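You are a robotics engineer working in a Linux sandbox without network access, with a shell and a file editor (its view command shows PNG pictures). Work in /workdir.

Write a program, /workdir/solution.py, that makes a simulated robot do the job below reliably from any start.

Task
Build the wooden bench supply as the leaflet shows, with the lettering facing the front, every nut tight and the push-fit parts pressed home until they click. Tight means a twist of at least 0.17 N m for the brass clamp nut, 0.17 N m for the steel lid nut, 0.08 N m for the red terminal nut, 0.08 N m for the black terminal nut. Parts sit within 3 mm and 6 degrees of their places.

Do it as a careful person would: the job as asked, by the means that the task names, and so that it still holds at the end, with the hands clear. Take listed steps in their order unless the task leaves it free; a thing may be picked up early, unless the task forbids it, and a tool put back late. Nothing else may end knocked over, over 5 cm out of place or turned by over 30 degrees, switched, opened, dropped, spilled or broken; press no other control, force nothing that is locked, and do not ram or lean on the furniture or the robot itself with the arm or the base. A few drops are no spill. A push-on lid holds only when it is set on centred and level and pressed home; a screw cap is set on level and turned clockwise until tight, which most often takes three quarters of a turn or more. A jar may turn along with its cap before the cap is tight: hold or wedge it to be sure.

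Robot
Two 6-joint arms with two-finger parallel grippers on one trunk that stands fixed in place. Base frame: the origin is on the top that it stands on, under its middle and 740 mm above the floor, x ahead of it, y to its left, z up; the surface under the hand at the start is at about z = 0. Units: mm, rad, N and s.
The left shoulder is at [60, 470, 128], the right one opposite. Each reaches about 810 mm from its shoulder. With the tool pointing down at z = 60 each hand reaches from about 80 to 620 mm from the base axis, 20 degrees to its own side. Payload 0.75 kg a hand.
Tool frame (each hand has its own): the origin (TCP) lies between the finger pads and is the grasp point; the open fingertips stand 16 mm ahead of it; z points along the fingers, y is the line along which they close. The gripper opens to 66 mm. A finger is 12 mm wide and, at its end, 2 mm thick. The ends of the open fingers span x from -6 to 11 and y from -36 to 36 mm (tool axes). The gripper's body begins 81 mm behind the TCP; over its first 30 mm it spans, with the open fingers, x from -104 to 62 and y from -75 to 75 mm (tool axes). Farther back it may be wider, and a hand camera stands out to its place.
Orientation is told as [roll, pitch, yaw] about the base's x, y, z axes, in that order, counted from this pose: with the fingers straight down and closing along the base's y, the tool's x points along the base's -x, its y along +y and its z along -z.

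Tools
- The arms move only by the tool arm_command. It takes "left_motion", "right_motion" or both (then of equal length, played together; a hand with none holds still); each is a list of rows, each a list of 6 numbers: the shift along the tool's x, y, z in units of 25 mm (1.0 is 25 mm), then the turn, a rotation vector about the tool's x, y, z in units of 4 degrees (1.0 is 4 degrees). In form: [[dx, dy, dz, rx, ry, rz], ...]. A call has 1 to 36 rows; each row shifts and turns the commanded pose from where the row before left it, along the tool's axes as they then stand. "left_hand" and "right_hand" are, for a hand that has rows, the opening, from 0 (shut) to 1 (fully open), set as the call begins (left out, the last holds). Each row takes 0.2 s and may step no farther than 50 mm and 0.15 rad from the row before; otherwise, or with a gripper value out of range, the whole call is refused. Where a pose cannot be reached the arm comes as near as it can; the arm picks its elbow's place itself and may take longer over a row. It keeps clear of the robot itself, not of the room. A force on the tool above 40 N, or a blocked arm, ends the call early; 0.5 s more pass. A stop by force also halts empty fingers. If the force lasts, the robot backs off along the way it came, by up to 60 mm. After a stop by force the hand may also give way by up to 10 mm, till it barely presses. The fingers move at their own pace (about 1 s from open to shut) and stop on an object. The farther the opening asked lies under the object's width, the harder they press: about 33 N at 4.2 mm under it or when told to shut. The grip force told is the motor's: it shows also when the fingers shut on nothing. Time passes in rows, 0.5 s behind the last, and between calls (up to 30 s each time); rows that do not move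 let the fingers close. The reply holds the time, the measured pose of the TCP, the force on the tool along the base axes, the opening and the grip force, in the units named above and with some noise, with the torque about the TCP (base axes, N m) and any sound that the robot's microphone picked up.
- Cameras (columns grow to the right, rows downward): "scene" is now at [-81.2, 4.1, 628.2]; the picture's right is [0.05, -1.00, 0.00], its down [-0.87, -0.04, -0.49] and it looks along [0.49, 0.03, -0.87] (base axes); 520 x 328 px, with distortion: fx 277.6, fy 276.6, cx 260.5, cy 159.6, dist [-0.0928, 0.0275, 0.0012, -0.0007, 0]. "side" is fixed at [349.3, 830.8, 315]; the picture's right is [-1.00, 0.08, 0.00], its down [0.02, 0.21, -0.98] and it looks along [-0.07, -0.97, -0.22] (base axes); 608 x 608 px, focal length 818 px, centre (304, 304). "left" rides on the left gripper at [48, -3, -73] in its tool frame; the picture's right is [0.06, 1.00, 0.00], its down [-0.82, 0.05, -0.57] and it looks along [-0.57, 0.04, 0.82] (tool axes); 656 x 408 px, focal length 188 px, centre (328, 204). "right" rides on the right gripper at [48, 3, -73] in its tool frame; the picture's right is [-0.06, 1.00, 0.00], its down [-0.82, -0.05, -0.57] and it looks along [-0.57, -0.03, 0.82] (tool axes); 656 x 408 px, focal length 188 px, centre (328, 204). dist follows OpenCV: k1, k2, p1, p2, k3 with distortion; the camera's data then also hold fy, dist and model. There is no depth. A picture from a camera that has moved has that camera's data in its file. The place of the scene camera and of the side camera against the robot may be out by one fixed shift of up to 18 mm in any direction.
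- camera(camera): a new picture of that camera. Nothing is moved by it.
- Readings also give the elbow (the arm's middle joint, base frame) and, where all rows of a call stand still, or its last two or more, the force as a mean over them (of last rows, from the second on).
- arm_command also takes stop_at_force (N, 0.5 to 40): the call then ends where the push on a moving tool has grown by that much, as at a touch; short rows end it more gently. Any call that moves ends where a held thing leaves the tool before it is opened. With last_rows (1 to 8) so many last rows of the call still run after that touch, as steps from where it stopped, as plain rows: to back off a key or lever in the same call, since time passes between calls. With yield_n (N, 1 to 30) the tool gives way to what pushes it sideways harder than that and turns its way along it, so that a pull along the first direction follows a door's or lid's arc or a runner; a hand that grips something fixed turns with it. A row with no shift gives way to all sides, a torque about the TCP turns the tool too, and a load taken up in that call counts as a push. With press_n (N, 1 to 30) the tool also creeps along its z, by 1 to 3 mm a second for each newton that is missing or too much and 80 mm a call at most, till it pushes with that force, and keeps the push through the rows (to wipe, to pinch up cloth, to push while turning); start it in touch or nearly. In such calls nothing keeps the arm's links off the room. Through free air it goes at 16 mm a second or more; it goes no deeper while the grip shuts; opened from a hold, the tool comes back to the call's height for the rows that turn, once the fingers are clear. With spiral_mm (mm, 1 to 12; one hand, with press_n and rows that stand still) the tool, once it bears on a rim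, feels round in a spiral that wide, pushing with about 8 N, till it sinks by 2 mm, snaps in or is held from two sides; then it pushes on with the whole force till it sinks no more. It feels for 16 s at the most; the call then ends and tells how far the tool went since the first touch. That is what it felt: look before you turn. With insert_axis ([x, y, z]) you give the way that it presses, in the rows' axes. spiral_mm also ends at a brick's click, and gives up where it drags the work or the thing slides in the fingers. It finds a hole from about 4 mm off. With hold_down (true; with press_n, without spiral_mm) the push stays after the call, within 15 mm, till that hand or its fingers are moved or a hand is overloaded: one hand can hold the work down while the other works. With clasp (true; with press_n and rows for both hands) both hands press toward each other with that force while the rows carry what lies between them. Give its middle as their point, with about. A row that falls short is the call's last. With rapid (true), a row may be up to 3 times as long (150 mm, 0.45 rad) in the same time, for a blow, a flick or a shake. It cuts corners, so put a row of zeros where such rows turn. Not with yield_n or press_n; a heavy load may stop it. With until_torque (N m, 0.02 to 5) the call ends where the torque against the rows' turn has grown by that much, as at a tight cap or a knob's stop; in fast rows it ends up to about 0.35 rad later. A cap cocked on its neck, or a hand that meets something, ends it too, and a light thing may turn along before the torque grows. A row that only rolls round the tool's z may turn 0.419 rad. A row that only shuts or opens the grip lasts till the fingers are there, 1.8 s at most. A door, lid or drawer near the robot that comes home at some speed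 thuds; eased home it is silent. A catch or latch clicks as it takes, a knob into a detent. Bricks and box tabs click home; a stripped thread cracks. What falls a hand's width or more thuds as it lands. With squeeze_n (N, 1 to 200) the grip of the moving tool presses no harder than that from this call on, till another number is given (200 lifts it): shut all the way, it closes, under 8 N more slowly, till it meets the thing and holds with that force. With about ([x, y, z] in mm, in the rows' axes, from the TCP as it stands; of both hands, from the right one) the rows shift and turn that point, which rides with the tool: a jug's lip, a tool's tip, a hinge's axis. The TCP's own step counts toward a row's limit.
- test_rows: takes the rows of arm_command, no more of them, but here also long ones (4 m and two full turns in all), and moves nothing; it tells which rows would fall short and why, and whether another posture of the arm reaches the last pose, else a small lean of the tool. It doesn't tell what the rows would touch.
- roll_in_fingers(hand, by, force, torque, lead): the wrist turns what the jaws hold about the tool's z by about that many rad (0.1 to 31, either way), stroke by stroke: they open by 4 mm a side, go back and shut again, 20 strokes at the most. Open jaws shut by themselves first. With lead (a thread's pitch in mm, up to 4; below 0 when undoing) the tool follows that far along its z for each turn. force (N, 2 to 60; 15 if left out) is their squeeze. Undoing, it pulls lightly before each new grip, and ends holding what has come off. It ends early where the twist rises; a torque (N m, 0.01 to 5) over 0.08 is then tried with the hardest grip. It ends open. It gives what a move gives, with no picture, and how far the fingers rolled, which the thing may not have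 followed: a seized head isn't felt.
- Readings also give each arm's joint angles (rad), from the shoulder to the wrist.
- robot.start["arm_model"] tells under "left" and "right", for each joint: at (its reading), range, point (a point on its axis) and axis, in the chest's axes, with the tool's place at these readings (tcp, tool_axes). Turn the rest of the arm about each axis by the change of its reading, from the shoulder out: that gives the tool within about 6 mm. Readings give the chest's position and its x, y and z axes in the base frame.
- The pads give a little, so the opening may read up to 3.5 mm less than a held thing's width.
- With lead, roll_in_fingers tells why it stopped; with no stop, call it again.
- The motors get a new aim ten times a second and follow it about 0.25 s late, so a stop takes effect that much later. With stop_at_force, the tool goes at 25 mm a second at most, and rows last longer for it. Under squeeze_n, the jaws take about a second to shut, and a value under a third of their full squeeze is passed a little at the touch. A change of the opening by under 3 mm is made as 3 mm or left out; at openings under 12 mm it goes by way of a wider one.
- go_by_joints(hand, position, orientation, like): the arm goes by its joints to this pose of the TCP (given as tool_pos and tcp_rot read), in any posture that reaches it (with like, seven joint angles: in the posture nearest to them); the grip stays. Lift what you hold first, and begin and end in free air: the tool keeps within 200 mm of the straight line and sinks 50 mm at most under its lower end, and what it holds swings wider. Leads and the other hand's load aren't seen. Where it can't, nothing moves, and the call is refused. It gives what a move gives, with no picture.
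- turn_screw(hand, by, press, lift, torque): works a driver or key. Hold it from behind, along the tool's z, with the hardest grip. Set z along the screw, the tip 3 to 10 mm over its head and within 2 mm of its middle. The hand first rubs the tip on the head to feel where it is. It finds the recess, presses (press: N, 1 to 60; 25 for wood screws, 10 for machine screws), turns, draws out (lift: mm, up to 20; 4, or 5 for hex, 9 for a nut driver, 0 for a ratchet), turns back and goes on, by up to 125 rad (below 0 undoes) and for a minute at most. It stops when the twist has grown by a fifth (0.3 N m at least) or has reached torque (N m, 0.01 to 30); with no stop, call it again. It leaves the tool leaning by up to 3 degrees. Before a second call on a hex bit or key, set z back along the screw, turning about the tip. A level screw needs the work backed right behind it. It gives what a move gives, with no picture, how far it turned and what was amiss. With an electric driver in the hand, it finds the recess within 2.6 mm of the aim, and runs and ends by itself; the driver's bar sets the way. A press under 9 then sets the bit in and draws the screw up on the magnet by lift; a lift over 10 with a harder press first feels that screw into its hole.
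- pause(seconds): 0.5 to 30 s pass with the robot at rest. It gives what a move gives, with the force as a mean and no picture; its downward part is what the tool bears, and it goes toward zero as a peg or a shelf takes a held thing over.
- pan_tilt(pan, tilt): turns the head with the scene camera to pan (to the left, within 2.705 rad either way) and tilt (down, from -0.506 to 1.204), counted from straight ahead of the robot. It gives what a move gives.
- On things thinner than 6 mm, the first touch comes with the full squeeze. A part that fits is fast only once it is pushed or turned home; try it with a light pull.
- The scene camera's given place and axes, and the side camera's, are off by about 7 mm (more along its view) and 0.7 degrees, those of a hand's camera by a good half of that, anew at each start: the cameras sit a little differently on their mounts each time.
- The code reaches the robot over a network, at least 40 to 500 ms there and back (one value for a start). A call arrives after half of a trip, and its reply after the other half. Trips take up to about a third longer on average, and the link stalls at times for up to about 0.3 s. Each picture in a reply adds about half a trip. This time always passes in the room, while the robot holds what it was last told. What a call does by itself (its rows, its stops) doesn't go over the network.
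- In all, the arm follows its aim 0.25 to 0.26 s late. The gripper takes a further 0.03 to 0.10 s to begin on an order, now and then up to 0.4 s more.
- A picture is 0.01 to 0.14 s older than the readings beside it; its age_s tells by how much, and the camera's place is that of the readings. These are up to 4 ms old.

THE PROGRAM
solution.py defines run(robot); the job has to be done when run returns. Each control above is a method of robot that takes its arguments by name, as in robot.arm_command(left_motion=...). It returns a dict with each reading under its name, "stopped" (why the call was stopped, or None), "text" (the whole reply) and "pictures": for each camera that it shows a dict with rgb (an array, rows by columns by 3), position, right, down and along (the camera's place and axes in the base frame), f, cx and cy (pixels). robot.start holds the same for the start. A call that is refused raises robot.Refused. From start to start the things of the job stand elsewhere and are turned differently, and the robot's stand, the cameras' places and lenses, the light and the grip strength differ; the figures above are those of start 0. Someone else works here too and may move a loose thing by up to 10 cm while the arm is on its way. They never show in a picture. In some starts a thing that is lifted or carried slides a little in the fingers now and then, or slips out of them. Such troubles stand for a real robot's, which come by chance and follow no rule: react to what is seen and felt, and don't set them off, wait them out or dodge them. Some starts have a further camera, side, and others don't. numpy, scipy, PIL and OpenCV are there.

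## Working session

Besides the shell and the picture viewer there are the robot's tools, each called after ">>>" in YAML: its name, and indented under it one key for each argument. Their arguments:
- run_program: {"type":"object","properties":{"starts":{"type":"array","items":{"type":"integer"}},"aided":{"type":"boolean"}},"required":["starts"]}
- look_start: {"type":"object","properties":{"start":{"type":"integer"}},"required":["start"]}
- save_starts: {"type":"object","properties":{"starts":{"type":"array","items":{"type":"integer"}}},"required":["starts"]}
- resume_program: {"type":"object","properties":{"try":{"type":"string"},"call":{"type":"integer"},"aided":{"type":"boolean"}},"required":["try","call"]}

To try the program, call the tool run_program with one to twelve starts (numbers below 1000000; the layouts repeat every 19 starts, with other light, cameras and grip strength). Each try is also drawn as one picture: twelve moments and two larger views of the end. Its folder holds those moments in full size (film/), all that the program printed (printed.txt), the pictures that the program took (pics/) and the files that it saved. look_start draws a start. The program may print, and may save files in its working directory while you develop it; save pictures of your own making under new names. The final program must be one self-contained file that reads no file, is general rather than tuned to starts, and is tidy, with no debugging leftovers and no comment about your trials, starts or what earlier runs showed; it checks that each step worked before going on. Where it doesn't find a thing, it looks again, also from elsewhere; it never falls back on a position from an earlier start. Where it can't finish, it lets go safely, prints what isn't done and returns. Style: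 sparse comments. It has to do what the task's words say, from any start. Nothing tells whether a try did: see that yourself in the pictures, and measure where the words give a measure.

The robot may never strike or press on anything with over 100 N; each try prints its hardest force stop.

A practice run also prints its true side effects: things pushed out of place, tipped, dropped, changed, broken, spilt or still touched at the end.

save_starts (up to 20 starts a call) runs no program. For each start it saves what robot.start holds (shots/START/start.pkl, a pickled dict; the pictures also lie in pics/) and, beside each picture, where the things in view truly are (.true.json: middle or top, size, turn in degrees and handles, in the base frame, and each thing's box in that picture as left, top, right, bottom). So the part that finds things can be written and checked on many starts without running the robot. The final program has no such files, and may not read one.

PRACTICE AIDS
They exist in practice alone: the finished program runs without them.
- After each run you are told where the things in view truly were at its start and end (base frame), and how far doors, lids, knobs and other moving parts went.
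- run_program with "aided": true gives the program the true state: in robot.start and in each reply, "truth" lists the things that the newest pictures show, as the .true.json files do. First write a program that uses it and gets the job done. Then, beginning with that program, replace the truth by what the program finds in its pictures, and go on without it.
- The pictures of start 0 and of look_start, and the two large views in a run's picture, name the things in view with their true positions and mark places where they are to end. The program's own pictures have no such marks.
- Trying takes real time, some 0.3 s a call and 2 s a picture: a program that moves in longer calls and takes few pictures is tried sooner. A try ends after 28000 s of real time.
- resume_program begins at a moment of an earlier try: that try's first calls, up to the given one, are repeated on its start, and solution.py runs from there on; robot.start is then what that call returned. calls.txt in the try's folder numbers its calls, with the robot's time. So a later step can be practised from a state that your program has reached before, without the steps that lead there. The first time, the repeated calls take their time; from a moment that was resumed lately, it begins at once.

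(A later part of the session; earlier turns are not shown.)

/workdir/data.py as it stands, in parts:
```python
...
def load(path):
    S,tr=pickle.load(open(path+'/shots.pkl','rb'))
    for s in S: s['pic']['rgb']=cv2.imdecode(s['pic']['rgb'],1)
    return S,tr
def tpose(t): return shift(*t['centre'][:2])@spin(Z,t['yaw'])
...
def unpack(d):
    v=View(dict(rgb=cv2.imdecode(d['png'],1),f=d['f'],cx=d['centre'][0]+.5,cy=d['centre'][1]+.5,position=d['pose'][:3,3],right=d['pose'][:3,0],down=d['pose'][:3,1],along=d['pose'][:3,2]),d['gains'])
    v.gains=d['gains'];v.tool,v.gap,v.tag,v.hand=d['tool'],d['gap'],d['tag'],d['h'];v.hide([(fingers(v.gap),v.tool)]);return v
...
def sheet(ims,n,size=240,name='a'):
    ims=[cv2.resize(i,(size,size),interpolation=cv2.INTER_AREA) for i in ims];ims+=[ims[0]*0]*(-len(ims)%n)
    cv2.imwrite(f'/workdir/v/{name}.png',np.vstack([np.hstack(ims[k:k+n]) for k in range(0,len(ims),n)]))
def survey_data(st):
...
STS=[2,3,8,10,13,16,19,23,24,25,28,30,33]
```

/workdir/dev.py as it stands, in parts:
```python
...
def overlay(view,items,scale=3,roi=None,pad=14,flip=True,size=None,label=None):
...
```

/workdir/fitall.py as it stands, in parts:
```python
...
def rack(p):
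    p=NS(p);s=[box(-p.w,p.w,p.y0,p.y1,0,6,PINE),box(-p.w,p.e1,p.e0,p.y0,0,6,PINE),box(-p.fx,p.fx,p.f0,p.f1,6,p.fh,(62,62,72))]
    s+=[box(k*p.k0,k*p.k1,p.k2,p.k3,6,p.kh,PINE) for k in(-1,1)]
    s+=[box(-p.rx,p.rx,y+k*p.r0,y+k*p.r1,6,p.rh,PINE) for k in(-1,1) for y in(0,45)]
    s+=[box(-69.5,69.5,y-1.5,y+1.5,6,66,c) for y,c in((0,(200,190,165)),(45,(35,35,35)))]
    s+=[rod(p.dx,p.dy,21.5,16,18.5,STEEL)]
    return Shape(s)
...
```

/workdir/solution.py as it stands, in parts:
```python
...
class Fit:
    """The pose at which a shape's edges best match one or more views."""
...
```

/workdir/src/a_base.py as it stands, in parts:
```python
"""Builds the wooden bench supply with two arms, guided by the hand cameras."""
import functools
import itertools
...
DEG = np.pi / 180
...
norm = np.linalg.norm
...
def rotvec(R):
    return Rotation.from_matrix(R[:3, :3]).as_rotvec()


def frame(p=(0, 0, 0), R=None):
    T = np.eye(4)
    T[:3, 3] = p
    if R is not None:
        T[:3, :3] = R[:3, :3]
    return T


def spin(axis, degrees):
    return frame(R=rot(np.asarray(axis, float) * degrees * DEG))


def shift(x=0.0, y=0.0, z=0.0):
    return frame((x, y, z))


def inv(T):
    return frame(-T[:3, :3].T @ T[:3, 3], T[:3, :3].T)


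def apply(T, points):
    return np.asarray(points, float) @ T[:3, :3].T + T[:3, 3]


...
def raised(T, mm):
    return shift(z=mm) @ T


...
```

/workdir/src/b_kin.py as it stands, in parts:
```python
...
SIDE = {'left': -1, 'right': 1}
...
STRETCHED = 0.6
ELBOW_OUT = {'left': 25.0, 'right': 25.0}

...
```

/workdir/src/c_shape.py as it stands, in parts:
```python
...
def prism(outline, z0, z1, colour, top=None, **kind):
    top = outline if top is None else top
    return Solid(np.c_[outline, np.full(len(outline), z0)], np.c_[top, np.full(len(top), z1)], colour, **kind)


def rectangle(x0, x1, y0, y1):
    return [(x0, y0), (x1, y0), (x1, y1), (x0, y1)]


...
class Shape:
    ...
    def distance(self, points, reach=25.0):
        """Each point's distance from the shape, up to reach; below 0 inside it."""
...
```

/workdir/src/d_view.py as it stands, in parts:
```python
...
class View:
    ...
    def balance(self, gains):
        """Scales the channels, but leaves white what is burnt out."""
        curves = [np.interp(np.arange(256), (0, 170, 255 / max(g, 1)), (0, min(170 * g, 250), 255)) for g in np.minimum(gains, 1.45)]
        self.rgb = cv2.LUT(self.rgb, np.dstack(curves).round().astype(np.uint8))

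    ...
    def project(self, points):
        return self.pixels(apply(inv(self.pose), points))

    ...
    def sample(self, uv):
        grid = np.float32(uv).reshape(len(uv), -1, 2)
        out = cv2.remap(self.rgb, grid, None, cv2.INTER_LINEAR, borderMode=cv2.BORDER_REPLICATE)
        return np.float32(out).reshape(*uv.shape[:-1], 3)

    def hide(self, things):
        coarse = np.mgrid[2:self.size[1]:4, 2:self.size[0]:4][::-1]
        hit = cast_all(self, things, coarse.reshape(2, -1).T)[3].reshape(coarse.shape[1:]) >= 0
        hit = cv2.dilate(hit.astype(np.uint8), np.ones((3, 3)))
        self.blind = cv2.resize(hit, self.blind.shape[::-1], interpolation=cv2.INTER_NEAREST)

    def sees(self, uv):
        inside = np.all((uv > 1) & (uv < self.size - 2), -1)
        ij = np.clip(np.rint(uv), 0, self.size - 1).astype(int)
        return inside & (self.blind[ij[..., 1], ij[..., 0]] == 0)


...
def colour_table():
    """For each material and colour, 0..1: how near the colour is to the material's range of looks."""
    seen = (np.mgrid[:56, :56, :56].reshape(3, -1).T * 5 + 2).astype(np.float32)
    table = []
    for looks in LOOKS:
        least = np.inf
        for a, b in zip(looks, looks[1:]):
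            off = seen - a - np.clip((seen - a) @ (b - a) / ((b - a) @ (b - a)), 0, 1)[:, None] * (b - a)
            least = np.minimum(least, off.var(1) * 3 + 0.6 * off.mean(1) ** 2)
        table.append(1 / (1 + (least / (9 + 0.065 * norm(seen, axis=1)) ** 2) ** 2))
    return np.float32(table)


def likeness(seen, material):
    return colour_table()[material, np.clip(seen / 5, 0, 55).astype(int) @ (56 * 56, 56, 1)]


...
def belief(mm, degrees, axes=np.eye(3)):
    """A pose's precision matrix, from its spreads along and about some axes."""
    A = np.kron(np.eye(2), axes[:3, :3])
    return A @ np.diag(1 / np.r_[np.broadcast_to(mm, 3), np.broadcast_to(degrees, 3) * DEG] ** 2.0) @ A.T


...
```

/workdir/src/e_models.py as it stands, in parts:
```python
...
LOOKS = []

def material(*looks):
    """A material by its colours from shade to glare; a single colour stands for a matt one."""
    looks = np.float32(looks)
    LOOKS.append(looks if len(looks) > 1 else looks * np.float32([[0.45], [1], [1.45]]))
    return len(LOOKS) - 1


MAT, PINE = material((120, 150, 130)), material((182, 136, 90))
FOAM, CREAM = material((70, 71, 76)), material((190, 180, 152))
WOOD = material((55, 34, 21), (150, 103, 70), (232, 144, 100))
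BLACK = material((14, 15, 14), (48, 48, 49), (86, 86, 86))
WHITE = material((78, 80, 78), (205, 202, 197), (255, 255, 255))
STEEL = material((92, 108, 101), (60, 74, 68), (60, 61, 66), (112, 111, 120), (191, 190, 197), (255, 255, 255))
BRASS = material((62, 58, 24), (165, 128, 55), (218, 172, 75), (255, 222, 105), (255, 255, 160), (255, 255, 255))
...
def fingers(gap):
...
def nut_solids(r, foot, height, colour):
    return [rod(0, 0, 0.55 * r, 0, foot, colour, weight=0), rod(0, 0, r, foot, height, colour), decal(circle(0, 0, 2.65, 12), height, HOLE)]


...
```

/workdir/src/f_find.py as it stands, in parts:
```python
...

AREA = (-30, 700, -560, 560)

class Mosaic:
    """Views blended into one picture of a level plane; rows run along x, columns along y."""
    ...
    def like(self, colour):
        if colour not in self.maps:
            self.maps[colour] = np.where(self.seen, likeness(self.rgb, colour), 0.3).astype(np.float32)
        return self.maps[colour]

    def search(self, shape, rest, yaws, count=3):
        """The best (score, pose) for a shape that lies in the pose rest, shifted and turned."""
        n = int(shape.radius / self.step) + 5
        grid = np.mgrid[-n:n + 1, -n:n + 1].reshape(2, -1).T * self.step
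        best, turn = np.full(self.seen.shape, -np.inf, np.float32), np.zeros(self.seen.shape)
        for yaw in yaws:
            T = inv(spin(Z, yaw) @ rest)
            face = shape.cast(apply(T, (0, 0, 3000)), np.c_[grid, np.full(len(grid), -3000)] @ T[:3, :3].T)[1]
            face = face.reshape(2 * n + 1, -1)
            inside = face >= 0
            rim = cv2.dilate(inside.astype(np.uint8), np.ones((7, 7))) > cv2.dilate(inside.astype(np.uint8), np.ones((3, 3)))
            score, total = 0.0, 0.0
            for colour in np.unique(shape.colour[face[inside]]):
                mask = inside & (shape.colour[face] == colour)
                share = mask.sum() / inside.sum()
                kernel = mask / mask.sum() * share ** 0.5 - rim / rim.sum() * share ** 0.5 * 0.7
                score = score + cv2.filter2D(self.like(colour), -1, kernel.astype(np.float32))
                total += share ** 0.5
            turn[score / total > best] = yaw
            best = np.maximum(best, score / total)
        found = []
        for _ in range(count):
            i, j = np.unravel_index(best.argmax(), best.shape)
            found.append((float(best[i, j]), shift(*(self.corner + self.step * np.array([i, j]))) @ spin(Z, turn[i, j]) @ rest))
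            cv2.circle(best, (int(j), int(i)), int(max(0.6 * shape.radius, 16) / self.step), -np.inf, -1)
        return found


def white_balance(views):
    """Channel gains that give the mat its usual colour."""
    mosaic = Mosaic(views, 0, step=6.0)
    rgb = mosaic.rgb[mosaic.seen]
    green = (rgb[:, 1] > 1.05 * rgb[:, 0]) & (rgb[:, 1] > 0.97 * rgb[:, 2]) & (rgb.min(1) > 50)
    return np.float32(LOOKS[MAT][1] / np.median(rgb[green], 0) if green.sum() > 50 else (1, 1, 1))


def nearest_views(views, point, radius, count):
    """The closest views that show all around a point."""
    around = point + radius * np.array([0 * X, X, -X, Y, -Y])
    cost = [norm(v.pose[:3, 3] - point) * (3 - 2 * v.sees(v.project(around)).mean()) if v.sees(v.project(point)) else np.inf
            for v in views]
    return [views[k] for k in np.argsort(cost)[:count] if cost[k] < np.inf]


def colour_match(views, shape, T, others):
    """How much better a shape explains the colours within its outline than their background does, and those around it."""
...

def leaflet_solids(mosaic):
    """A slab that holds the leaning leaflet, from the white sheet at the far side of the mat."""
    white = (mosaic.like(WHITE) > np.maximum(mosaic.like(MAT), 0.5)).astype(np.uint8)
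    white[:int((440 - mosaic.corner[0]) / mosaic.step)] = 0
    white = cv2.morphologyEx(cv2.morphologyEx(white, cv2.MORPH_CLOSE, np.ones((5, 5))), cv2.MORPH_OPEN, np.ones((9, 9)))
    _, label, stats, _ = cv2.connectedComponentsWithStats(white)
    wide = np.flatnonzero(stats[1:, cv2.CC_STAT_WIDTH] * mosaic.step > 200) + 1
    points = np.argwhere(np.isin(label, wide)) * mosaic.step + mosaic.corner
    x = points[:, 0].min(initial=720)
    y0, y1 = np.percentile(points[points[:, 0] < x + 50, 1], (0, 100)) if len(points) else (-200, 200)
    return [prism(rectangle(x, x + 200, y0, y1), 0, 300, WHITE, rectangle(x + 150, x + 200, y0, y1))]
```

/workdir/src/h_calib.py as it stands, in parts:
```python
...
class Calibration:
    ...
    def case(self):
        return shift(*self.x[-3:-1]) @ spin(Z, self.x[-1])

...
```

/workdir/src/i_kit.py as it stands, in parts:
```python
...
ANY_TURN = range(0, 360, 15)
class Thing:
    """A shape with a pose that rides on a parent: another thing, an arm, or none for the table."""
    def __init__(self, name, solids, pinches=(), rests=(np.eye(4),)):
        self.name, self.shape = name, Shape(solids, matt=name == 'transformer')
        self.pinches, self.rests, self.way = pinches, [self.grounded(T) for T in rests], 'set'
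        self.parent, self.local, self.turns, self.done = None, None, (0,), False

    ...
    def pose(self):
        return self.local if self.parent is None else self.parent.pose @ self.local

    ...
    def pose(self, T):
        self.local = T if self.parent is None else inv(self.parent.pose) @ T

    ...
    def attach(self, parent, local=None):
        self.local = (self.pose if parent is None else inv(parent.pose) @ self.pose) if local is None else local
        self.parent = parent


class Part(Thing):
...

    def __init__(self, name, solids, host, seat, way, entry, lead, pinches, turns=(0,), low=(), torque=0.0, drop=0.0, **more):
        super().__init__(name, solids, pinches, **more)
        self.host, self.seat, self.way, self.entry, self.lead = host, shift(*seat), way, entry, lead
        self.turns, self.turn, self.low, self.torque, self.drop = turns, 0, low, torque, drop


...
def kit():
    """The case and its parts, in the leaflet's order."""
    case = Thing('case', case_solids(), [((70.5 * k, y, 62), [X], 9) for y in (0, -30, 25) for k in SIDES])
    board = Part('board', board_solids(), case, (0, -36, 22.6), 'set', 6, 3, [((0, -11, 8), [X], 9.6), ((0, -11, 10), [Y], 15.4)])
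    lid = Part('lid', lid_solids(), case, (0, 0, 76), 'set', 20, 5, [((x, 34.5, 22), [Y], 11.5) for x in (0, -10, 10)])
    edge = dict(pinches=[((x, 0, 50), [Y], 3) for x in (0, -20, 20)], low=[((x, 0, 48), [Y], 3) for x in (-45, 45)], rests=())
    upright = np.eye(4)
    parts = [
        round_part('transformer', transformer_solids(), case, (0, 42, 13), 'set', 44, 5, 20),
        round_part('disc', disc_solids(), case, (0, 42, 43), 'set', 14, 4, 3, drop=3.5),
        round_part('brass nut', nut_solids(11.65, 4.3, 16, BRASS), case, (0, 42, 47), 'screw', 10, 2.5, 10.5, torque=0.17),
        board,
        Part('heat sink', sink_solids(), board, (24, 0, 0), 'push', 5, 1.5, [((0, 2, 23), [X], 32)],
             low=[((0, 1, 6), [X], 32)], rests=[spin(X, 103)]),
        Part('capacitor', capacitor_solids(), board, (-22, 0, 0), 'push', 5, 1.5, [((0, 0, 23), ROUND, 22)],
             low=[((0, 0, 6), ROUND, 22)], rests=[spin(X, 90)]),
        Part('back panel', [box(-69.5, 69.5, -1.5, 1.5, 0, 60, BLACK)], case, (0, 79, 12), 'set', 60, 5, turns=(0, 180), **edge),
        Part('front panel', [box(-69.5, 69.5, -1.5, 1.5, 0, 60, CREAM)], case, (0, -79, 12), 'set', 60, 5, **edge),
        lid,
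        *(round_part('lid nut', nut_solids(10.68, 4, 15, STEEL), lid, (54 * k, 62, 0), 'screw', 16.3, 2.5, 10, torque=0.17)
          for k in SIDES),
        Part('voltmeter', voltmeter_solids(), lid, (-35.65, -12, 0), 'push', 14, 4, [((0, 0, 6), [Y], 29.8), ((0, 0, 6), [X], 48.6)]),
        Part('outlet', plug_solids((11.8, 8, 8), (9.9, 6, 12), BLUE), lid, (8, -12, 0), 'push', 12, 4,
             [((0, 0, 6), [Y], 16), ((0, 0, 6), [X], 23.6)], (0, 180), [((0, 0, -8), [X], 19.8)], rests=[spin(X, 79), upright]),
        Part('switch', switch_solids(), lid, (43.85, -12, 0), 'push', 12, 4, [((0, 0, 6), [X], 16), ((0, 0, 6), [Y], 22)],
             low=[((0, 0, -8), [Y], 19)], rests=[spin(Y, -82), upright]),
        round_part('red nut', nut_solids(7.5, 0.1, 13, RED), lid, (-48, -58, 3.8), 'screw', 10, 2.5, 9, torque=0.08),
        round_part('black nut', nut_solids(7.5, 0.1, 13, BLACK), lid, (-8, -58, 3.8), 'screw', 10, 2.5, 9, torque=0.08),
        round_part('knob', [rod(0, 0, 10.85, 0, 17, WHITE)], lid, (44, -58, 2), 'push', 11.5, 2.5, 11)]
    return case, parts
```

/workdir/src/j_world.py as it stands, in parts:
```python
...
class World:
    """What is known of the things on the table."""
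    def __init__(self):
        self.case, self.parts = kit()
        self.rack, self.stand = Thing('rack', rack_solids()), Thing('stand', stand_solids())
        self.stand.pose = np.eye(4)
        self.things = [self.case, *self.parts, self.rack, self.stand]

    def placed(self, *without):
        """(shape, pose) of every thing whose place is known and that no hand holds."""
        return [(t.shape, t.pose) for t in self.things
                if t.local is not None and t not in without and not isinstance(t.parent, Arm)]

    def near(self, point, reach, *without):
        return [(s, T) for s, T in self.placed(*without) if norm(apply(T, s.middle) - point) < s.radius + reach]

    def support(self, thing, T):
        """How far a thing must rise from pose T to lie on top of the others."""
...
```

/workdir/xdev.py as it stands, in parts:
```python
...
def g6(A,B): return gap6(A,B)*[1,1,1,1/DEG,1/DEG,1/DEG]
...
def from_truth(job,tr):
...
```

View /workdir/v/a.png

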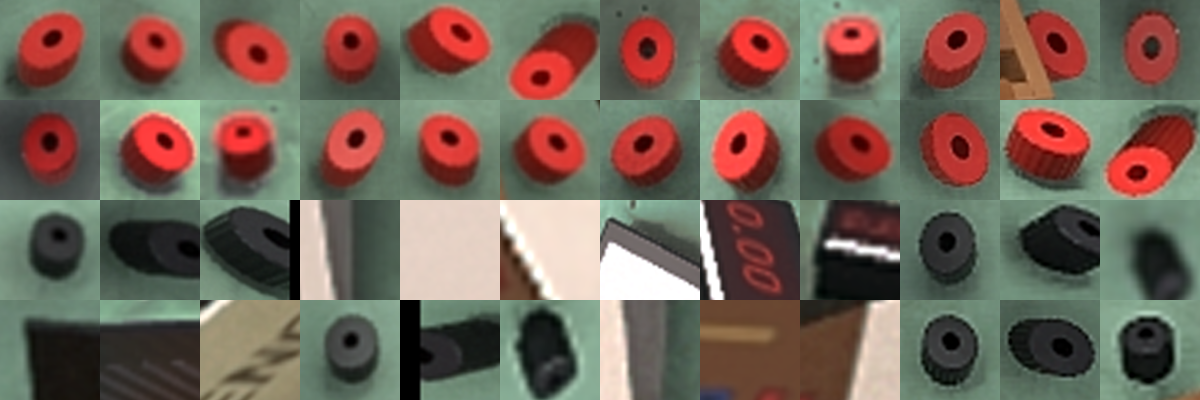

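```bash
cd /workdir; python3 - <<'E'
s=open('/workdir/src/f_find.py').read()
s=s.replace("AREA = (-30, 700, -560, 560)","AREA = (-30, 700, -560, 560)")
s=s.replace("            self.maps[colour] = np.where(self.seen, likeness(self.rgb, colour), 0.3).astype(np.float32)",
"""            like = likeness(self.rgb, colour) * (1 - 0.6 * likeness(self.rgb, MAT) * (colour != MAT))
            self.maps[colour] = np.where(self.seen, like, 0.1).astype(np.float32)""")
a=s.index('def leaflet_solids');b=len(s)
s=s[:a]+'''def leaflet_solids(mosaic):
    """A wedge that holds the leaning leaflet, from the white sheet at the far side of the mat."""
    white = np.uint8(mosaic.like(WHITE) > np.maximum(mosaic.like(MAT), 0.4))
    white[:int((440 - mosaic.corner[0]) / mosaic.step)] = 0
    white = cv2.morphologyEx(cv2.morphologyEx(white, cv2.MORPH_CLOSE, np.ones((5, 5))), cv2.MORPH_OPEN, np.ones((9, 9)))
    _, label, stats, _ = cv2.connectedComponentsWithStats(white)
    wide = np.flatnonzero(stats[1:, cv2.CC_STAT_WIDTH] * mosaic.step > 200) + 1
    points = np.argwhere(np.isin(label, wide)) * mosaic.step + mosaic.corner
    points = points[np.abs(points[:, 1]) < 480]
    x = points[:, 0].min(initial=720)
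    y0, y1 = np.percentile(points[points[:, 0] < x + 30, 1], (0, 100)) if len(points) else (-200, 200)
    return [prism(rectangle(x, x + 200, y0, y1), 0, 300, WHITE, rectangle(x + 150, x + 200, y0, y1))]


def wall_distance(views, hand):
    """How far out on one side the mat ends at a bright wall."""
    mosaic = Mosaic(views, 0, (240, 520, -800, 800), 4.0)
    mat = np.percentile(np.where(mosaic.seen, mosaic.like(MAT) - mosaic.like(WHITE), 1), 75, axis=0)
    bright = np.median(mosaic.rgb.min(2), 0) > 90
    out = -SIDE[hand] * (mosaic.corner[1] + mosaic.step * np.arange(len(mat)))
    return out[(out > 540) & (mat < 0.2) & bright].min(initial=800)
'''
open('/workdir/src/f_find.py','w').write(s)
s=open('/workdir/src/i_kit.py').read()
s=s.replace("nut_solids(7.5, 0.1, 13,","nut_solids(8.1, 0.1, 13,")
open('/workdir/src/i_kit.py','w').write(s)
s=open('/workdir/src/a_base.py').read()
s=s.replace("import functools","import copy\nimport functools")
open('/workdir/src/a_base.py','w').write(s)
s=open('/workdir/src/j_world.py').read()
s=s.replace('''        self.things = [self.case, *self.parts, self.rack, self.stand]
''','''        self.things = [self.case, *self.parts, self.rack, self.stand]

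    def part(self, name):
        return next(part for part in self.parts if part.name == name)

    def add_fixture(self, name, solids):
        self.things.append(Thing(name, solids))
        self.things[-1].pose = np.eye(4)
''')
open('/workdir/src/j_world.py','w').write(s)
E
cat > src/j_zfind.py <<'E'
# ---------------------------------------------------------------- finding things

FOUND = 0.25


class Finder:
    """Finds things in calibrated views, given what the world already knows."""

    def __init__(self, world, views, area=AREA):
        self.world, self.views, self.area = world, views, area
        self.mask()

    def mask(self, *without):
        """Leaves the known things out of the search, but for the rack on which others may lie."""
        self.mosaics, self.masked = {}, [copy.copy(view) for view in self.views]
        for view in self.masked:
            view.hide([(fingers(view.gap), view.tool), *self.world.placed(self.world.rack, *without)])

    def mosaic(self, level):
        if level not in self.mosaics:
            self.mosaics[level] = Mosaic(self.masked, level, self.area)
        return self.mosaics[level]

    def judge(self, thing, guess, mm=6.0, tilt=3.0):
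        """Fits a thing near a guessed pose; returns a score and the pose."""
        middle = apply(guess, thing.shape.middle)
        views = nearest_views(self.views, middle, 0.7 * thing.shape.radius, 4)
        others = self.world.near(middle, thing.shape.radius + 60, thing)
        prior = belief((mm, mm, 2), (tilt, tilt, 0.1 if thing.turns is ANY_TURN else 10))
        fit = Fit(thing.shape, views, guess, prior, others, (mm, 3, 2), spacing=max(1.5, thing.shape.radius / 30))
        inside, around = colour_match(views, thing.shape, fit.pose, others)
        self.last = fit.score, inside, around
        return (fit.score + inside) / 2 * around, fit.pose

    def candidates(self, thing, count=5):
        """Some (score, pose) at which a thing may lie, the best first."""
        found = []
        for rest in thing.rests:
            yaws = (0,) if thing.turns is ANY_TURN and abs(rest[2, 2]) > 0.9 else range(0, 360, 6 if thing.shape.radius > 45 else 15)
            level = min(round(apply(rest, thing.shape.middle)[2] / 6) * 6, 12)
            spots = self.mosaic(level).search(thing.shape, rest, yaws, count)
            for T in (T for score, T in spots if score > 0.4 * spots[0][0]):
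                rise, middle = self.world.support(thing, T), shift(*apply(T, thing.shape.middle))
                guesses = [raised(middle @ spin(Z, turn) @ inv(middle) @ T, z)
                           for turn in (0, 180)[:len(yaws)] for z in {0.0, rise} if z < 30]
                found.append(max((self.judge(thing, guess) for guess in guesses), key=lambda c: c[0]))
        return sorted(found, key=lambda c: -c[0])

    def assign(self, things):
        """Gives each thing its best place that no likelier one claims."""
        options = [(score, thing, T) for thing in things for score, T in self.candidates(thing)]
        taken = []
        for score, thing, T in sorted(options, key=lambda o: -o[0]):
            middle = apply(T, thing.shape.middle)
            if score > FOUND and thing not in taken and all(norm((middle - t.middle)[:2]) > 16 for t in taken):
                thing.attach(None, T)
                thing.score = score
                taken.append(thing)
        self.log = options

    def find_all(self):
        """Finds whatever is still missing, the large things first."""
        world = self.world
        if world.rack.local is None:
            self.assign([world.rack])
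        if world.rack.local is not None:
            for part in world.parts:
                if part.local is None and part.racked is not None and not part.rests:
                    part.score, part.pose = self.judge(part, world.rack.pose @ part.racked)
        for least in (100, 50, 35, 0):
            things = [p for p in world.parts if p.local is None and p.rests and p.shape.radius > least]
            if things:
                self.mask()
                self.assign(things)
E
python3 - <<'E'
s=open('/workdir/src/i_kit.py').read()
s=s.replace("torque=0.0, drop=0.0, **more):","torque=0.0, drop=0.0, racked=None,\n                 **more):")
s=s.replace("self.turns, self.turn, self.low, self.torque, self.drop = turns, 0, low, torque, drop","self.turns, self.turn, self.low, self.torque, self.drop, self.racked = turns, 0, low, torque, drop, racked")
s=s.replace("3, drop=3.5)","3, drop=3.5, racked=shift(-28, -209, 16))").replace("turns=(0, 180), **edge","turns=(0, 180), racked=shift(0, 45, 6), **edge").replace("'set', 60, 5, **edge","'set', 60, 5, racked=shift(0, 0, 6), **edge")
open('/workdir/src/i_kit.py','w').write(s)
s=open('/workdir/src/j_zfind.py').read()
s=s.replace("        found = []\n        for rest in thing.rests:","        found = []\n        if thing.racked is not None and self.world.rack.local is not None:\n            found.append(self.judge(thing, self.world.rack.pose @ thing.racked))\n        for rest in thing.rests:")
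a=s.index("        if world.rack.local is not None:\n            for part");b=s.index("        for least in")
s=s[:a]+s[b:]
s=s.replace("p.local is None and p.rests and p.shape.radius","p.local is None and p.shape.radius")
open('/workdir/src/j_zfind.py','w').write(s)
s=open('/workdir/src/i_kit.py').read()
s=s.replace("self.parent, self.local, self.turns, self.done = None, None, (0,), False","self.parent, self.local, self.turns, self.racked, self.done = None, None, (0,), None, False")
open('/workdir/src/i_kit.py','w').write(s)
E
cat > det.py <<'E'
from data import *
import sys,types
exec(open('xdev.py').read())
np.set_printoptions(precision=2,suppress=True,linewidth=170)
def truth_world(tr):
    W=World();W.case.pose=tpose([t for t in tr if 'case' in t['name']][0]);from_truth(types.SimpleNamespace(world=W),tr);return W
def detect(st):
    V,tr,C=survey_data(st);TW=truth_world(tr);W=World();W.case.pose=TW.case.pose if C is None else C;t0=time.time()
    for v in V:
        if not hasattr(v,'tool'): v.tool,v.gap=v.pose@inv(frame((48,3 if v.hand=='right' else -3,-73),np.c_[[-.06*SIDE[v.hand],1,0],[-.82,-.05*SIDE[v.hand],-.57],[-.57,-.035*SIDE[v.hand],.82]])),66
    L=leaflet_solids(Mosaic(V,0));W.add_fixture('leaflet',L);F=Finder(W,V);F.find_all();o=[]
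    for t in [W.rack]+W.parts:
        if t.local is None: o.append(t.name.upper()+' MISSING');continue
        U=[u for u in TW.things if u.name==t.name and u.local is not None]
        if not U: o.append('%s %.2f@%d,%d'%(t.name[:3],t.score,*t.middle[:2]));continue
        u=min(U,key=lambda u:norm(u.middle-t.middle));d=norm(u.middle-t.middle);a=norm(rotvec(inv(u.pose)@t.pose))/DEG*(t.turns is not ANY_TURN)
        o.append('%s %.2f'%(t.name[:4],t.score)+(' !!%.0f/%.0f'%(d,a) if d>11 or a>8 else ''))
    print(st,'leaf',L[0].low[[0,2],:2].ravel()[[0,1,3]],'wall',[wall_distance(V,h) for h in SIDE],' '.join(o),'%.0fs'%(time.time()-t0),flush=True)
    return W,TW,V,F
if __name__=='__main__':
    for st in list(map(int,sys.argv[1:])) or STS: detect(st)
E
(python3 det.py 2 3 8 10 13 16 19 > v/d1.txt 2>&1 & python3 det.py 23 24 25 28 30 33 > v/d2.txt 2>&1; wait); cat v/d1.txt v/d2.txt
```

```text
2 leaf [ 586. -224.   88.] wall [np.float64(568.0), np.float64(688.0)] rack 0.49 tran 0.54 disc 0.61 bras 0.66 boar 0.53 heat 0.33 !!586/177 capa 0.41 back 0.52 fron 0.63 lid 0.64 lid  0.63 lid  0.60 volt 0.49 outl 0.54 swit 0.55 red 0.52@219,-86 bla 0.63@293,-301 knob 0.74 23s
3 leaf [ 580. -204.  216.] wall [np.float64(660.0), np.float64(596.0)] rack 0.46 tran 0.58 disc 0.62 bras 0.62 boar 0.58 HEAT SINK MISSING capa 0.45 !!4/11 back 0.51 fron 0.59 lid 0.70 lid  0.64 lid  0.59 volt 0.67 outl 0.63 swit 0.53 red 0.63@159,-75 bla 0.32@247,-386 knob 0.72 20s
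8 leaf [ 526. -424.   -2.] wall [np.float64(564.0), np.float64(692.0)] rack 0.35 tran 0.54 disc 0.56 bras 0.58 boar 0.51 heat 0.26 !!291/149 capa 0.34 back 0.40 fron 0.56 lid 0.65 LID NUT MISSING LID NUT MISSING volt 0.43 !!8/13 outl 0.53 swit 0.54 red 0.53@331,-252 bla 0.74@146,-302 knob 0.57 !!364/0 20s
10 leaf [ 578. -220.  104.] wall [np.float64(568.0), np.float64(692.0)] rack 0.50 tran 0.57 disc 0.69 bras 0.62 boar 0.63 heat 0.29 !!538/36 capa 0.47 !!4/8 back 0.51 fron 0.68 lid 0.64 lid  0.64 lid  0.53 volt 0.66 outl 0.53 swit 0.45 red 0.52@117,-184 bla 0.56@252,-268 knob 0.68 26s
13 leaf [ 530. -286.  140.] wall [np.float64(616.0), np.float64(636.0)] rack 0.43 tran 0.59 disc 0.57 bras 0.67 boar 0.48 HEAT SINK MISSING capa 0.41 !!5/14 back 0.58 fron 0.70 lid 0.66 lid  0.63 lid  0.62 volt 0.65 outl 0.63 swit 0.57 red 0.54@177,-132 bla 0.74@197,-259 knob 0.72 20s
16 leaf [ 508. -340.   82.] wall [np.float64(620.0), np.float64(640.0)] rack 0.48 tran 0.55 disc 0.62 bras 0.69 boar 0.37 HEAT SINK MISSING capa 0.49 back 0.55 fron 0.56 lid 0.65 lid  0.59 lid  0.58 volt 0.56 outl 0.57 swit 0.59 red 0.48@300,-237 bla 0.60@187,-178 knob 0.68 23s
19 leaf [ 534. -306.  124.] wall [np.float64(620.0), np.float64(644.0)] rack 0.47 tran 0.55 disc 0.68 BRASS NUT MISSING boar 0.50 !!11/10 heat 0.49 !!2/88 capa 0.46 back 0.55 fron 0.66 lid 0.62 lid  0.57 LID NUT MISSING volt 0.30 !!6/39 outl 0.53 swit 0.56 red 0.54@180,-174 bla 0.74@111,-289 knob 0.70 20s
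23 leaf [ 558. -372.   44.] wall [np.float64(560.0), np.float64(696.0)] rack 0.47 tran 0.53 disc 0.62 bras 0.66 boar 0.62 !!12/11 heat 0.62 capa 0.50 back 0.52 fron 0.67 lid 0.72 lid  0.60 lid  0.29 !!214/0 volt 0.71 outl 0.67 swit 0.64 red 0.52@258,-176 bla 0.76@178,-336 knob 0.74 24s
24 leaf [ 530. -294.  132.] wall [np.float64(620.0), np.float64(652.0)] rack 0.41 tran 0.46 disc 0.57 bras 0.50 boar 0.42 HEAT SINK MISSING capa 0.44 back 0.56 fron 0.53 lid 0.44 lid  0.54 lid  0.52 volt 0.61 outl 0.47 swit 0.56 red 0.52@162,-172 bla 0.70@137,-224 knob 0.66 26s
25 leaf [ 572. -380.   36.] wall [np.float64(568.0), np.float64(692.0)] rack 0.48 tran 0.51 disc 0.57 bras 0.68 boar 0.48 heat 0.26 !!473/130 capa 0.50 back 0.48 fron 0.56 lid 0.67 lid  0.64 lid  0.57 volt 0.56 outl 0.57 swit 0.49 red 0.55@304,-179 bla 0.72@182,-310 knob 0.64 24s
28 leaf [ 486. -340.   86.] wall [np.float64(564.0), np.float64(696.0)] rack 0.53 tran 0.59 disc 0.70 bras 0.69 boar 0.51 heat 0.70 capa 0.45 back 0.51 fron 0.65 lid 0.62 lid  0.55 !!364/0 lid  0.55 volt 0.60 outl 0.55 swit 0.46 red 0.61@90,-66 bla 0.70@125,-241 knob 0.57 !!372/0 20s
30 leaf [ 490. -330.   96.] wall [np.float64(572.0), np.float64(692.0)] rack 0.49 tran 0.60 disc 0.70 bras 0.70 boar 0.43 heat 0.28 !!423/30 capa 0.40 !!8/14 back 0.35 fron 0.59 lid 0.61 lid  0.57 lid  0.56 volt 0.58 !!12/10 outl 0.63 swit 0.56 red 0.51@237,-291 bla 0.68@176,-255 knob 0.78 25s
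33 leaf [ 562. -392.   28.] wall [np.float64(564.0), np.float64(696.0)] rack 0.36 tran 0.56 disc 0.63 bras 0.70 boar 0.44 heat 0.27 !!658/121 capa 0.53 back 0.46 fron 0.69 lid 0.65 lid  0.50 lid  0.32 !!229/0 volt 0.61 outl 0.62 swit 0.51 red 0.53@125,-233 bla 0.46@236,-329 knob 0.51 24s
```

```bash
cd /workdir; cat > t.py <<'E'
from det import *
def rel(seen,m):
    least=np.inf;looks=LOOKS[m]
    for a,b in zip(looks,looks[1:]):
        off=seen-a-np.clip((seen-a)@(b-a)/((b-a)@(b-a)),0,1)[:,None]*(b-a);least=np.minimum(least,off.var(1)*3+.6*off.mean(1)**2)
    return np.sqrt(least)/(9+.065*norm(seen,axis=1))
D=pickle.load(open('v/cols.pkl','rb'));o=[]
for (m,n),P in sorted(D.items()):
    P=np.vstack(P)
    if len(P)>500: o.append('%s/%s %.2f %.2f'%(m,n[:5],*np.percentile(rel(P,globals()[m]),(50,85))))
print('; '.join(o))
for st in STS[4:]:
    V,tr,C=survey_data(st);TW=truth_world(tr);P=[];Q=[]
    g=np.mgrid[100:470:7,-420:420:7,0:1].reshape(3,-1).T.astype(float);d=np.min([s.distance(apply(inv(T),g),40.) for s,T in TW.placed()],0)
    for v in V[18:]:
        uv=v.project(g);k=v.sees(uv)&(norm(g-v.pose[:3,3],axis=1)<300)
        if (k&(d>35)).any(): P.append(v.sample(uv[k&(d>35)]))
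        if (k&(d>3)&(d<9)).any(): Q.append(v.sample(uv[k&(d>3)&(d<9)]))
    P=np.vstack(P);Q=np.vstack(Q);o=np.argsort(P.sum(1));print(st,np.percentile(rel(P,MAT),(50,85,95)),np.percentile(rel(Q,MAT),(30,50)),[np.median(P[o[int(a*len(o)):int(b*len(o))]],0).tolist() for a,b in((.005,.02),(.1,.2),(.97,1))])
E
python3 t.py
```

```text
BLACK/back  0.40 0.90; BLACK/board 0.20 0.96; BLACK/case 0.08 0.15; BLACK/lid 0.19 0.43; BLACK/outle 0.18 0.56; BLACK/switc 0.20 0.61; BLACK/voltm 0.21 0.40; BLUE/board 0.65 1.48; BLUE/outle 0.37 0.97; BRASS/brass 0.33 0.64; COPPER/trans 0.41 1.02; CREAM/front 0.33 0.65; DISPLAY/voltm 0.54 1.06; FOAM/rack 0.11 0.18; GREEN/board 0.31 0.75; HOLE/brass 1.20 1.59; HOLE/disc 0.46 0.95; HOLE/lid n 1.15 2.61; HOLE/trans 0.87 1.88; NAVY/capac 0.35 0.83; PINE/lid 0.24 0.63; PINE/rack 0.24 0.46; RED/lid 0.21 0.44; RED/switc 0.31 0.92; STEEL/capac 0.20 0.46; STEEL/disc 0.13 0.29; STEEL/heat  0.20 0.33; STEEL/lid n 0.19 0.36; WHITE/board 0.14 0.40; WHITE/capac 0.37 0.62; WHITE/knob 0.21 0.35; WHITE/voltm 0.15 0.35; WOOD/case 0.38 0.67; WOOD/lid 0.26 0.62
13 [0.07 0.13 0.18] [0.13 1.34] [[72.0, 72.0, 63.0], [101.0, 125.0, 109.0], [155.0, 191.0, 166.0]]
16 [0.06 0.11 0.16] [0.15 1.76] [[75.0, 86.0, 74.0], [100.0, 126.0, 109.0], [150.0, 187.0, 160.0]]
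19 [0.18 0.34 0.41] [0.2 0.4] [[77.0, 85.0, 76.0], [104.0, 119.0, 104.0], [162.0, 214.0, 177.0]]
23 [0.07 0.12 0.15] [0.08 0.14] [[88.0, 108.0, 95.5], [111.0, 138.0, 121.0], [155.0, 191.0, 168.0]]
24 [0.12 0.39 0.49] [0.14 0.42] [[60.0, 70.0, 66.0], [96.0, 113.0, 103.0], [187.0, 244.0, 197.0]]
25 [0.06 0.11 0.15] [0.08 0.15] [[74.0, 93.0, 83.0], [99.0, 125.0, 108.0], [148.0, 183.0, 159.0]]
28 [0.07 0.11 0.14] [0.08 0.2 ] [[66.0, 80.5, 71.5], [103.0, 128.0, 113.0], [151.0, 191.0, 163.0]]
30 [0.08 0.12 0.16] [0.1  0.58] [[68.0, 81.0, 73.0], [95.0, 118.0, 103.0], [151.0, 187.0, 161.0]]
33 [0.08 0.14 0.19] [0.11 0.27] [[85.5, 104.0, 94.0], [108.0, 137.0, 120.0], [148.0, 183.0, 161.0]]
```

```bash
cd /workdir; python3 - <<'E'
s=open('/workdir/src/d_view.py').read()
s=s.replace("        curves = [np.interp(np.arange(256), (0, 170, 255 / max(g, 1)), (0, min(170 * g, 250), 255)) for g in np.minimum(gains, 1.45)]\n",
"        levels = np.arange(256)\n        curves = [np.clip(np.maximum(levels * gain, 255 - 4 * (255 - levels)), 0, 255) for gain in gains]\n")
s=s.replace("    for looks in LOOKS:\n","    for looks, spread in LOOKS:\n").replace("(least / (9 + 0.065 * norm(seen, axis=1)) ** 2)","(least / (spread * (9 + 0.065 * norm(seen, axis=1))) ** 2)")
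s=s.replace("np.mgrid[:56, :56, :56].reshape(3, -1).T * 5 + 2","np.mgrid[:64, :64, :64].reshape(3, -1).T * 4 + 1.5").replace("np.clip(seen / 5, 0, 55).astype(int) @ (56 * 56, 56, 1)","(seen / 4).astype(int) @ (64 * 64, 64, 1)")
open('/workdir/src/d_view.py','w').write(s)
s=open('/workdir/src/e_models.py').read()
s=s.replace("def material(*looks):","def material(*looks, spread=1.0):").replace("LOOKS.append(looks if len(looks) > 1 else looks * np.float32([[0.45], [1], [1.45]]))","LOOKS.append((looks if len(looks) > 1 else looks * np.float32([[0.45], [1], [1.45]]), spread))")
s=s.replace("MAT, PINE = material((120, 150, 130)),","MAT_COLOUR = (120, 150, 130)\nMAT, PINE = material(MAT_COLOUR, spread=0.5),").replace("material((70, 71, 76))","material((70, 71, 76), spread=0.65)")
s=s.replace("(86, 86, 86))","(86, 86, 86), spread=0.8)").replace("(205, 202, 197), (255, 255, 255))","(205, 202, 197), (255, 255, 255), spread=0.7)").replace("material((92, 108, 101), (60, 74, 68), (60, 61, 66), (112, 111, 120), (191, 190, 197), (255, 255, 255))","material((90, 102, 97), (58, 70, 65), (60, 61, 65), (112, 112, 118), (191, 190, 197), (255, 255, 255), spread=0.65)")
open('/workdir/src/e_models.py','w').write(s)
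s=open('/workdir/src/f_find.py').read()
s=s.replace("np.float32(LOOKS[MAT][1] / np.median","np.float32(MAT_COLOUR / np.median")
s=s.replace('''def wall_distance(views, hand):
    """How far out on one side the mat ends at a bright wall."""
    mosaic = Mosaic(views, 0, (240, 520, -800, 800), 4.0)
    mat = np.percentile(np.where(mosaic.seen, mosaic.like(MAT) - mosaic.like(WHITE), 1), 75, axis=0)
    bright = np.median(mosaic.rgb.min(2), 0) > 90
    out = -SIDE[hand] * (mosaic.corner[1] + mosaic.step * np.arange(len(mat)))
    return out[(out > 540) & (mat < 0.2) & bright].min(initial=800)
''','''def wall_distance(views):
    """How far to the right the mat ends at the wall."""
    mosaic = Mosaic(views, 0, (240, 520, -800, -540), 4.0)
    ends = np.flatnonzero(np.percentile(mosaic.like(MAT), 80, axis=0) < 0.4)
    return 800 - mosaic.step * ends.max(initial=0)
''')
open('/workdir/src/f_find.py','w').write(s)
s=open('/workdir/src/b_kin.py').read()
s=s.replace("{'left': 25.0,","{'left': 150.0,")
open('/workdir/src/b_kin.py','w').write(s)
s=open('/workdir/src/j_zfind.py').read()
s=s.replace("(100, 50, 35, 0)","(100, 50, 28, 0)")
open('/workdir/src/j_zfind.py','w').write(s)
s=open('/workdir/data.py').read()
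s=s.replace("LOOKS[MAT][1]","MAT_COLOUR")
s=s.replace("point" ,"point")
s=s.replace("cy=d['centre'][1]+.5,position=d['pose'][:3,3],right=d['pose'][:3,0],down=d['pose'][:3,1],along=d['pose'][:3,2]),d['gains'])","cy=d['centre'][1]+.5,position=d['pose'][:3,3],right=d['pose'][:3,0],down=d['pose'][:3,1],along=d['pose'][:3,2]),d['gains'])")
open('/workdir/data.py','w').write(s)
s=open('/workdir/det.py').read()
s=s.replace("[wall_distance(V,h) for h in SIDE]","wall_distance(V)")
open('/workdir/det.py','w').write(s)
E
cat > dall.sh <<'E'
cd /workdir; export OMP_NUM_THREADS=1 OPENBLAS_NUM_THREADS=1; (python3 det.py 2 3 8 10 13 16 19 > v/d1.txt 2>&1 & python3 det.py 23 24 25 28 30 33 > v/d2.txt 2>&1; wait); cat v/d1.txt v/d2.txt
E
bash dall.sh
```

```text
2 leaf [ 582. -338.   90.] wall 688.0 rack 0.49 tran 0.54 disc 0.55 bras 0.59 boar 0.54 heat 0.44 !!8/90 capa 0.43 back 0.53 fron 0.67 lid 0.64 lid  0.64 lid  0.53 volt 0.50 outl 0.55 swit 0.51 red 0.48@219,-86 bla 0.67@293,-301 knob 0.77 18s
3 leaf [ 578. -206.  218.] wall 592.0 rack 0.48 tran 0.58 disc 0.60 bras 0.60 boar 0.61 heat 0.66 capa 0.48 !!3/11 back 0.53 fron 0.62 lid 0.67 lid  0.66 lid  0.64 volt 0.68 outl 0.62 swit 0.51 red 0.57@159,-75 bla 0.73@206,-181 knob 0.64 18s
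8 leaf [ 522. -426.    2.] wall 688.0 rack 0.38 tran 0.54 disc 0.54 bras 0.56 boar 0.49 heat 0.54 !!3/12 capa 0.39 back 0.38 fron 0.57 lid 0.63 lid  0.62 lid  0.58 volt 0.46 !!8/13 outl 0.54 swit 0.54 red 0.52@331,-252 bla 0.76@146,-302 knob 0.63 17s
10 leaf [ 576. -324.  106.] wall 688.0 rack 0.50 tran 0.56 disc 0.66 bras 0.58 boar 0.60 heat 0.71 capa 0.47 back 0.43 fron 0.71 lid 0.62 lid  0.67 lid  0.56 volt 0.65 outl 0.53 swit 0.45 red 0.47@117,-184 bla 0.60@252,-268 knob 0.69 21s
13 leaf [ 528. -288.  146.] wall 636.0 rack 0.45 tran 0.58 disc 0.58 bras 0.66 boar 0.48 heat 0.68 capa 0.57 back 0.55 fron 0.71 lid 0.64 lid  0.67 lid  0.64 volt 0.64 outl 0.61 swit 0.57 red 0.50@177,-132 bla 0.77@197,-259 knob 0.78 18s
16 leaf [ 506. -342.   82.] wall 640.0 rack 0.48 tran 0.54 disc 0.45 BRASS NUT MISSING boar 0.38 heat 0.60 capa 0.46 back 0.54 fron 0.64 lid 0.63 lid  0.55 lid  0.55 volt 0.57 outl 0.59 swit 0.58 red 0.46@299,-236 bla 0.64@187,-178 knob 0.70 21s
19 leaf [ 534. -306.  126.] wall 636.0 rack 0.51 tran 0.53 disc 0.54 BRASS NUT MISSING boar 0.48 heat 0.64 capa 0.49 back 0.55 fron 0.70 lid 0.67 lid  0.58 LID NUT MISSING volt 0.55 outl 0.57 swit 0.54 red 0.50@180,-175 bla 0.72@111,-289 knob 0.70 19s
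23 leaf [ 560. -268.   46.] wall 692.0 rack 0.49 tran 0.52 disc 0.62 bras 0.64 boar 0.63 !!12/11 heat 0.67 capa 0.52 back 0.53 fron 0.67 lid 0.69 lid  0.67 LID NUT MISSING volt 0.71 outl 0.69 swit 0.63 red 0.49@258,-176 bla 0.80@178,-336 knob 0.82 17s
24 leaf [ 530. -162.  144.] wall 644.0 rack 0.46 tran 0.46 disc 0.53 BRASS NUT MISSING boar 0.42 heat 0.58 capa 0.41 back 0.52 fron 0.51 lid 0.57 lid  0.54 lid  0.48 volt 0.61 outl 0.54 swit 0.55 red 0.48@162,-171 bla 0.71@137,-224 knob 0.61 17s
25 leaf [ 570. -382.   40.] wall 688.0 rack 0.50 tran 0.51 disc 0.55 bras 0.65 boar 0.50 heat 0.59 capa 0.52 back 0.50 fron 0.57 lid 0.65 lid  0.68 lid  0.62 volt 0.57 outl 0.58 swit 0.49 red 0.44@304,-179 bla 0.75@182,-310 knob 0.68 17s
28 leaf [ 484. -342.   88.] wall 696.0 rack 0.54 tran 0.58 disc 0.68 bras 0.67 boar 0.55 heat 0.70 capa 0.44 back 0.48 fron 0.67 lid 0.61 lid  0.58 lid  0.57 volt 0.62 outl 0.56 swit 0.44 red 0.52@90,-66 bla 0.70@125,-241 knob 0.72 17s
30 leaf [ 488. -334.   96.] wall 692.0 rack 0.52 tran 0.59 disc 0.68 bras 0.68 boar 0.44 heat 0.64 capa 0.43 !!8/14 back 0.31 fron 0.60 lid 0.61 lid  0.61 lid  0.58 volt 0.57 !!12/10 outl 0.63 swit 0.56 red 0.47@238,-291 bla 0.72@176,-255 knob 0.81 17s
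33 leaf [ 556. -394.   34.] wall 696.0 rack 0.38 tran 0.55 disc 0.62 bras 0.68 boar 0.43 heat 0.57 capa 0.59 back 0.48 fron 0.70 lid 0.63 lid  0.64 lid  0.54 volt 0.62 outl 0.63 swit 0.51 red 0.50@125,-233 bla 0.69@235,-330 knob 0.70 17s
```

```bash
cd /workdir; cat > t.py <<'E'
from det import *
ims=[]
for st,ns in((2,['heat sink']),(30,['capacitor','voltmeter']),(16,['brass nut']),(19,['brass nut']),(24,['brass nut'])):
    W,TW,V,F=detect(st)
    for n in ns:
        t=W.part(n);u=TW.part(n);T=t.pose if t.local is not None else u.pose
        print(n,g6(u.pose,T),F.judge(t,u.pose,8)[0],F.last,g6(u.pose,F.judge(t,u.pose,8)[1]))
        if t.local is None: print([(round(s,2),P[:2,3].round()) for s,P in F.mosaic(6).search(t.shape,t.rests[0],(0,),4)],u.middle)
        for v in nearest_views(V,u.middle,15,4): ims.append(overlay(v,[(t.shape,T)],size=200,pad=8))
sheet(ims,8,150)
E
python3 t.py | grep -v leaf
```

```text
heat sink [ -9.72  18.8    2.49   2.51  -8.95 -89.13] 0.6591560952856507 (np.float64(0.6190823711946121), np.float64(0.8332018077708272), np.float32(0.90775084)) [ 3.83  1.5  -0.86 -1.75  1.36 -1.59]
capacitor [  6.     6.18  -1.52  -0.51   5.87 -12.81] 0.4968833819226054 (np.float64(0.3642585391618447), np.float64(0.6841002908066925), np.float32(0.94792616)) [ 7.49  1.51 -2.88  0.01  0.61 -0.47]
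voltmeter [ 9.79  3.29 -5.34 -3.36 -9.78  0.19] 0.5867175759687052 (np.float64(0.4497879825676193), np.float64(0.7984539707440494), np.float32(0.9400703)) [ 7.03  3.17 -0.85  0.28  0.65  1.04]
brass nut [0. 0. 0. 0. 0. 0.] 0.622635768275447 (np.float64(0.5951206564645944), np.float64(0.7224742631699864), np.float32(0.94510955)) [-3.8   1.51 -3.22 -0.84  0.33  0.  ]
[(0.41, array([456., 244.])), (0.41, array([228., 220.])), (0.37, array([456., 152.])), (0.37, array([458., 174.]))] [308. 103.   8.]
brass nut [0. 0. 0. 0. 0. 0.] 0.4220027088759846 (np.float64(0.43716767516429006), np.float64(0.47064761899512486), np.float32(0.9297105)) [ 0.61  3.11 -0.07 -0.34  0.45 -0.  ]
[(0.49, array([224., 224.])), (0.34, array([420., 232.])), (0.33, array([468., 244.])), (0.31, array([464., 162.]))] [314. 103.   8.]
brass nut [0. 0. 0. 0. 0. 0.] 0.35899845699623617 (np.float64(0.34108541408048265), np.float64(0.39989333774659996), np.float32(0.9689845)) [-1.19  0.1  -1.44 -0.   -0.05 -0.  ]
[(0.48, array([ 664., -242.])), (0.47, array([ 648., -246.])), (0.43, array([ 666., -202.])), (0.4, array([426., 230.]))] [345.  82.   8.]
```

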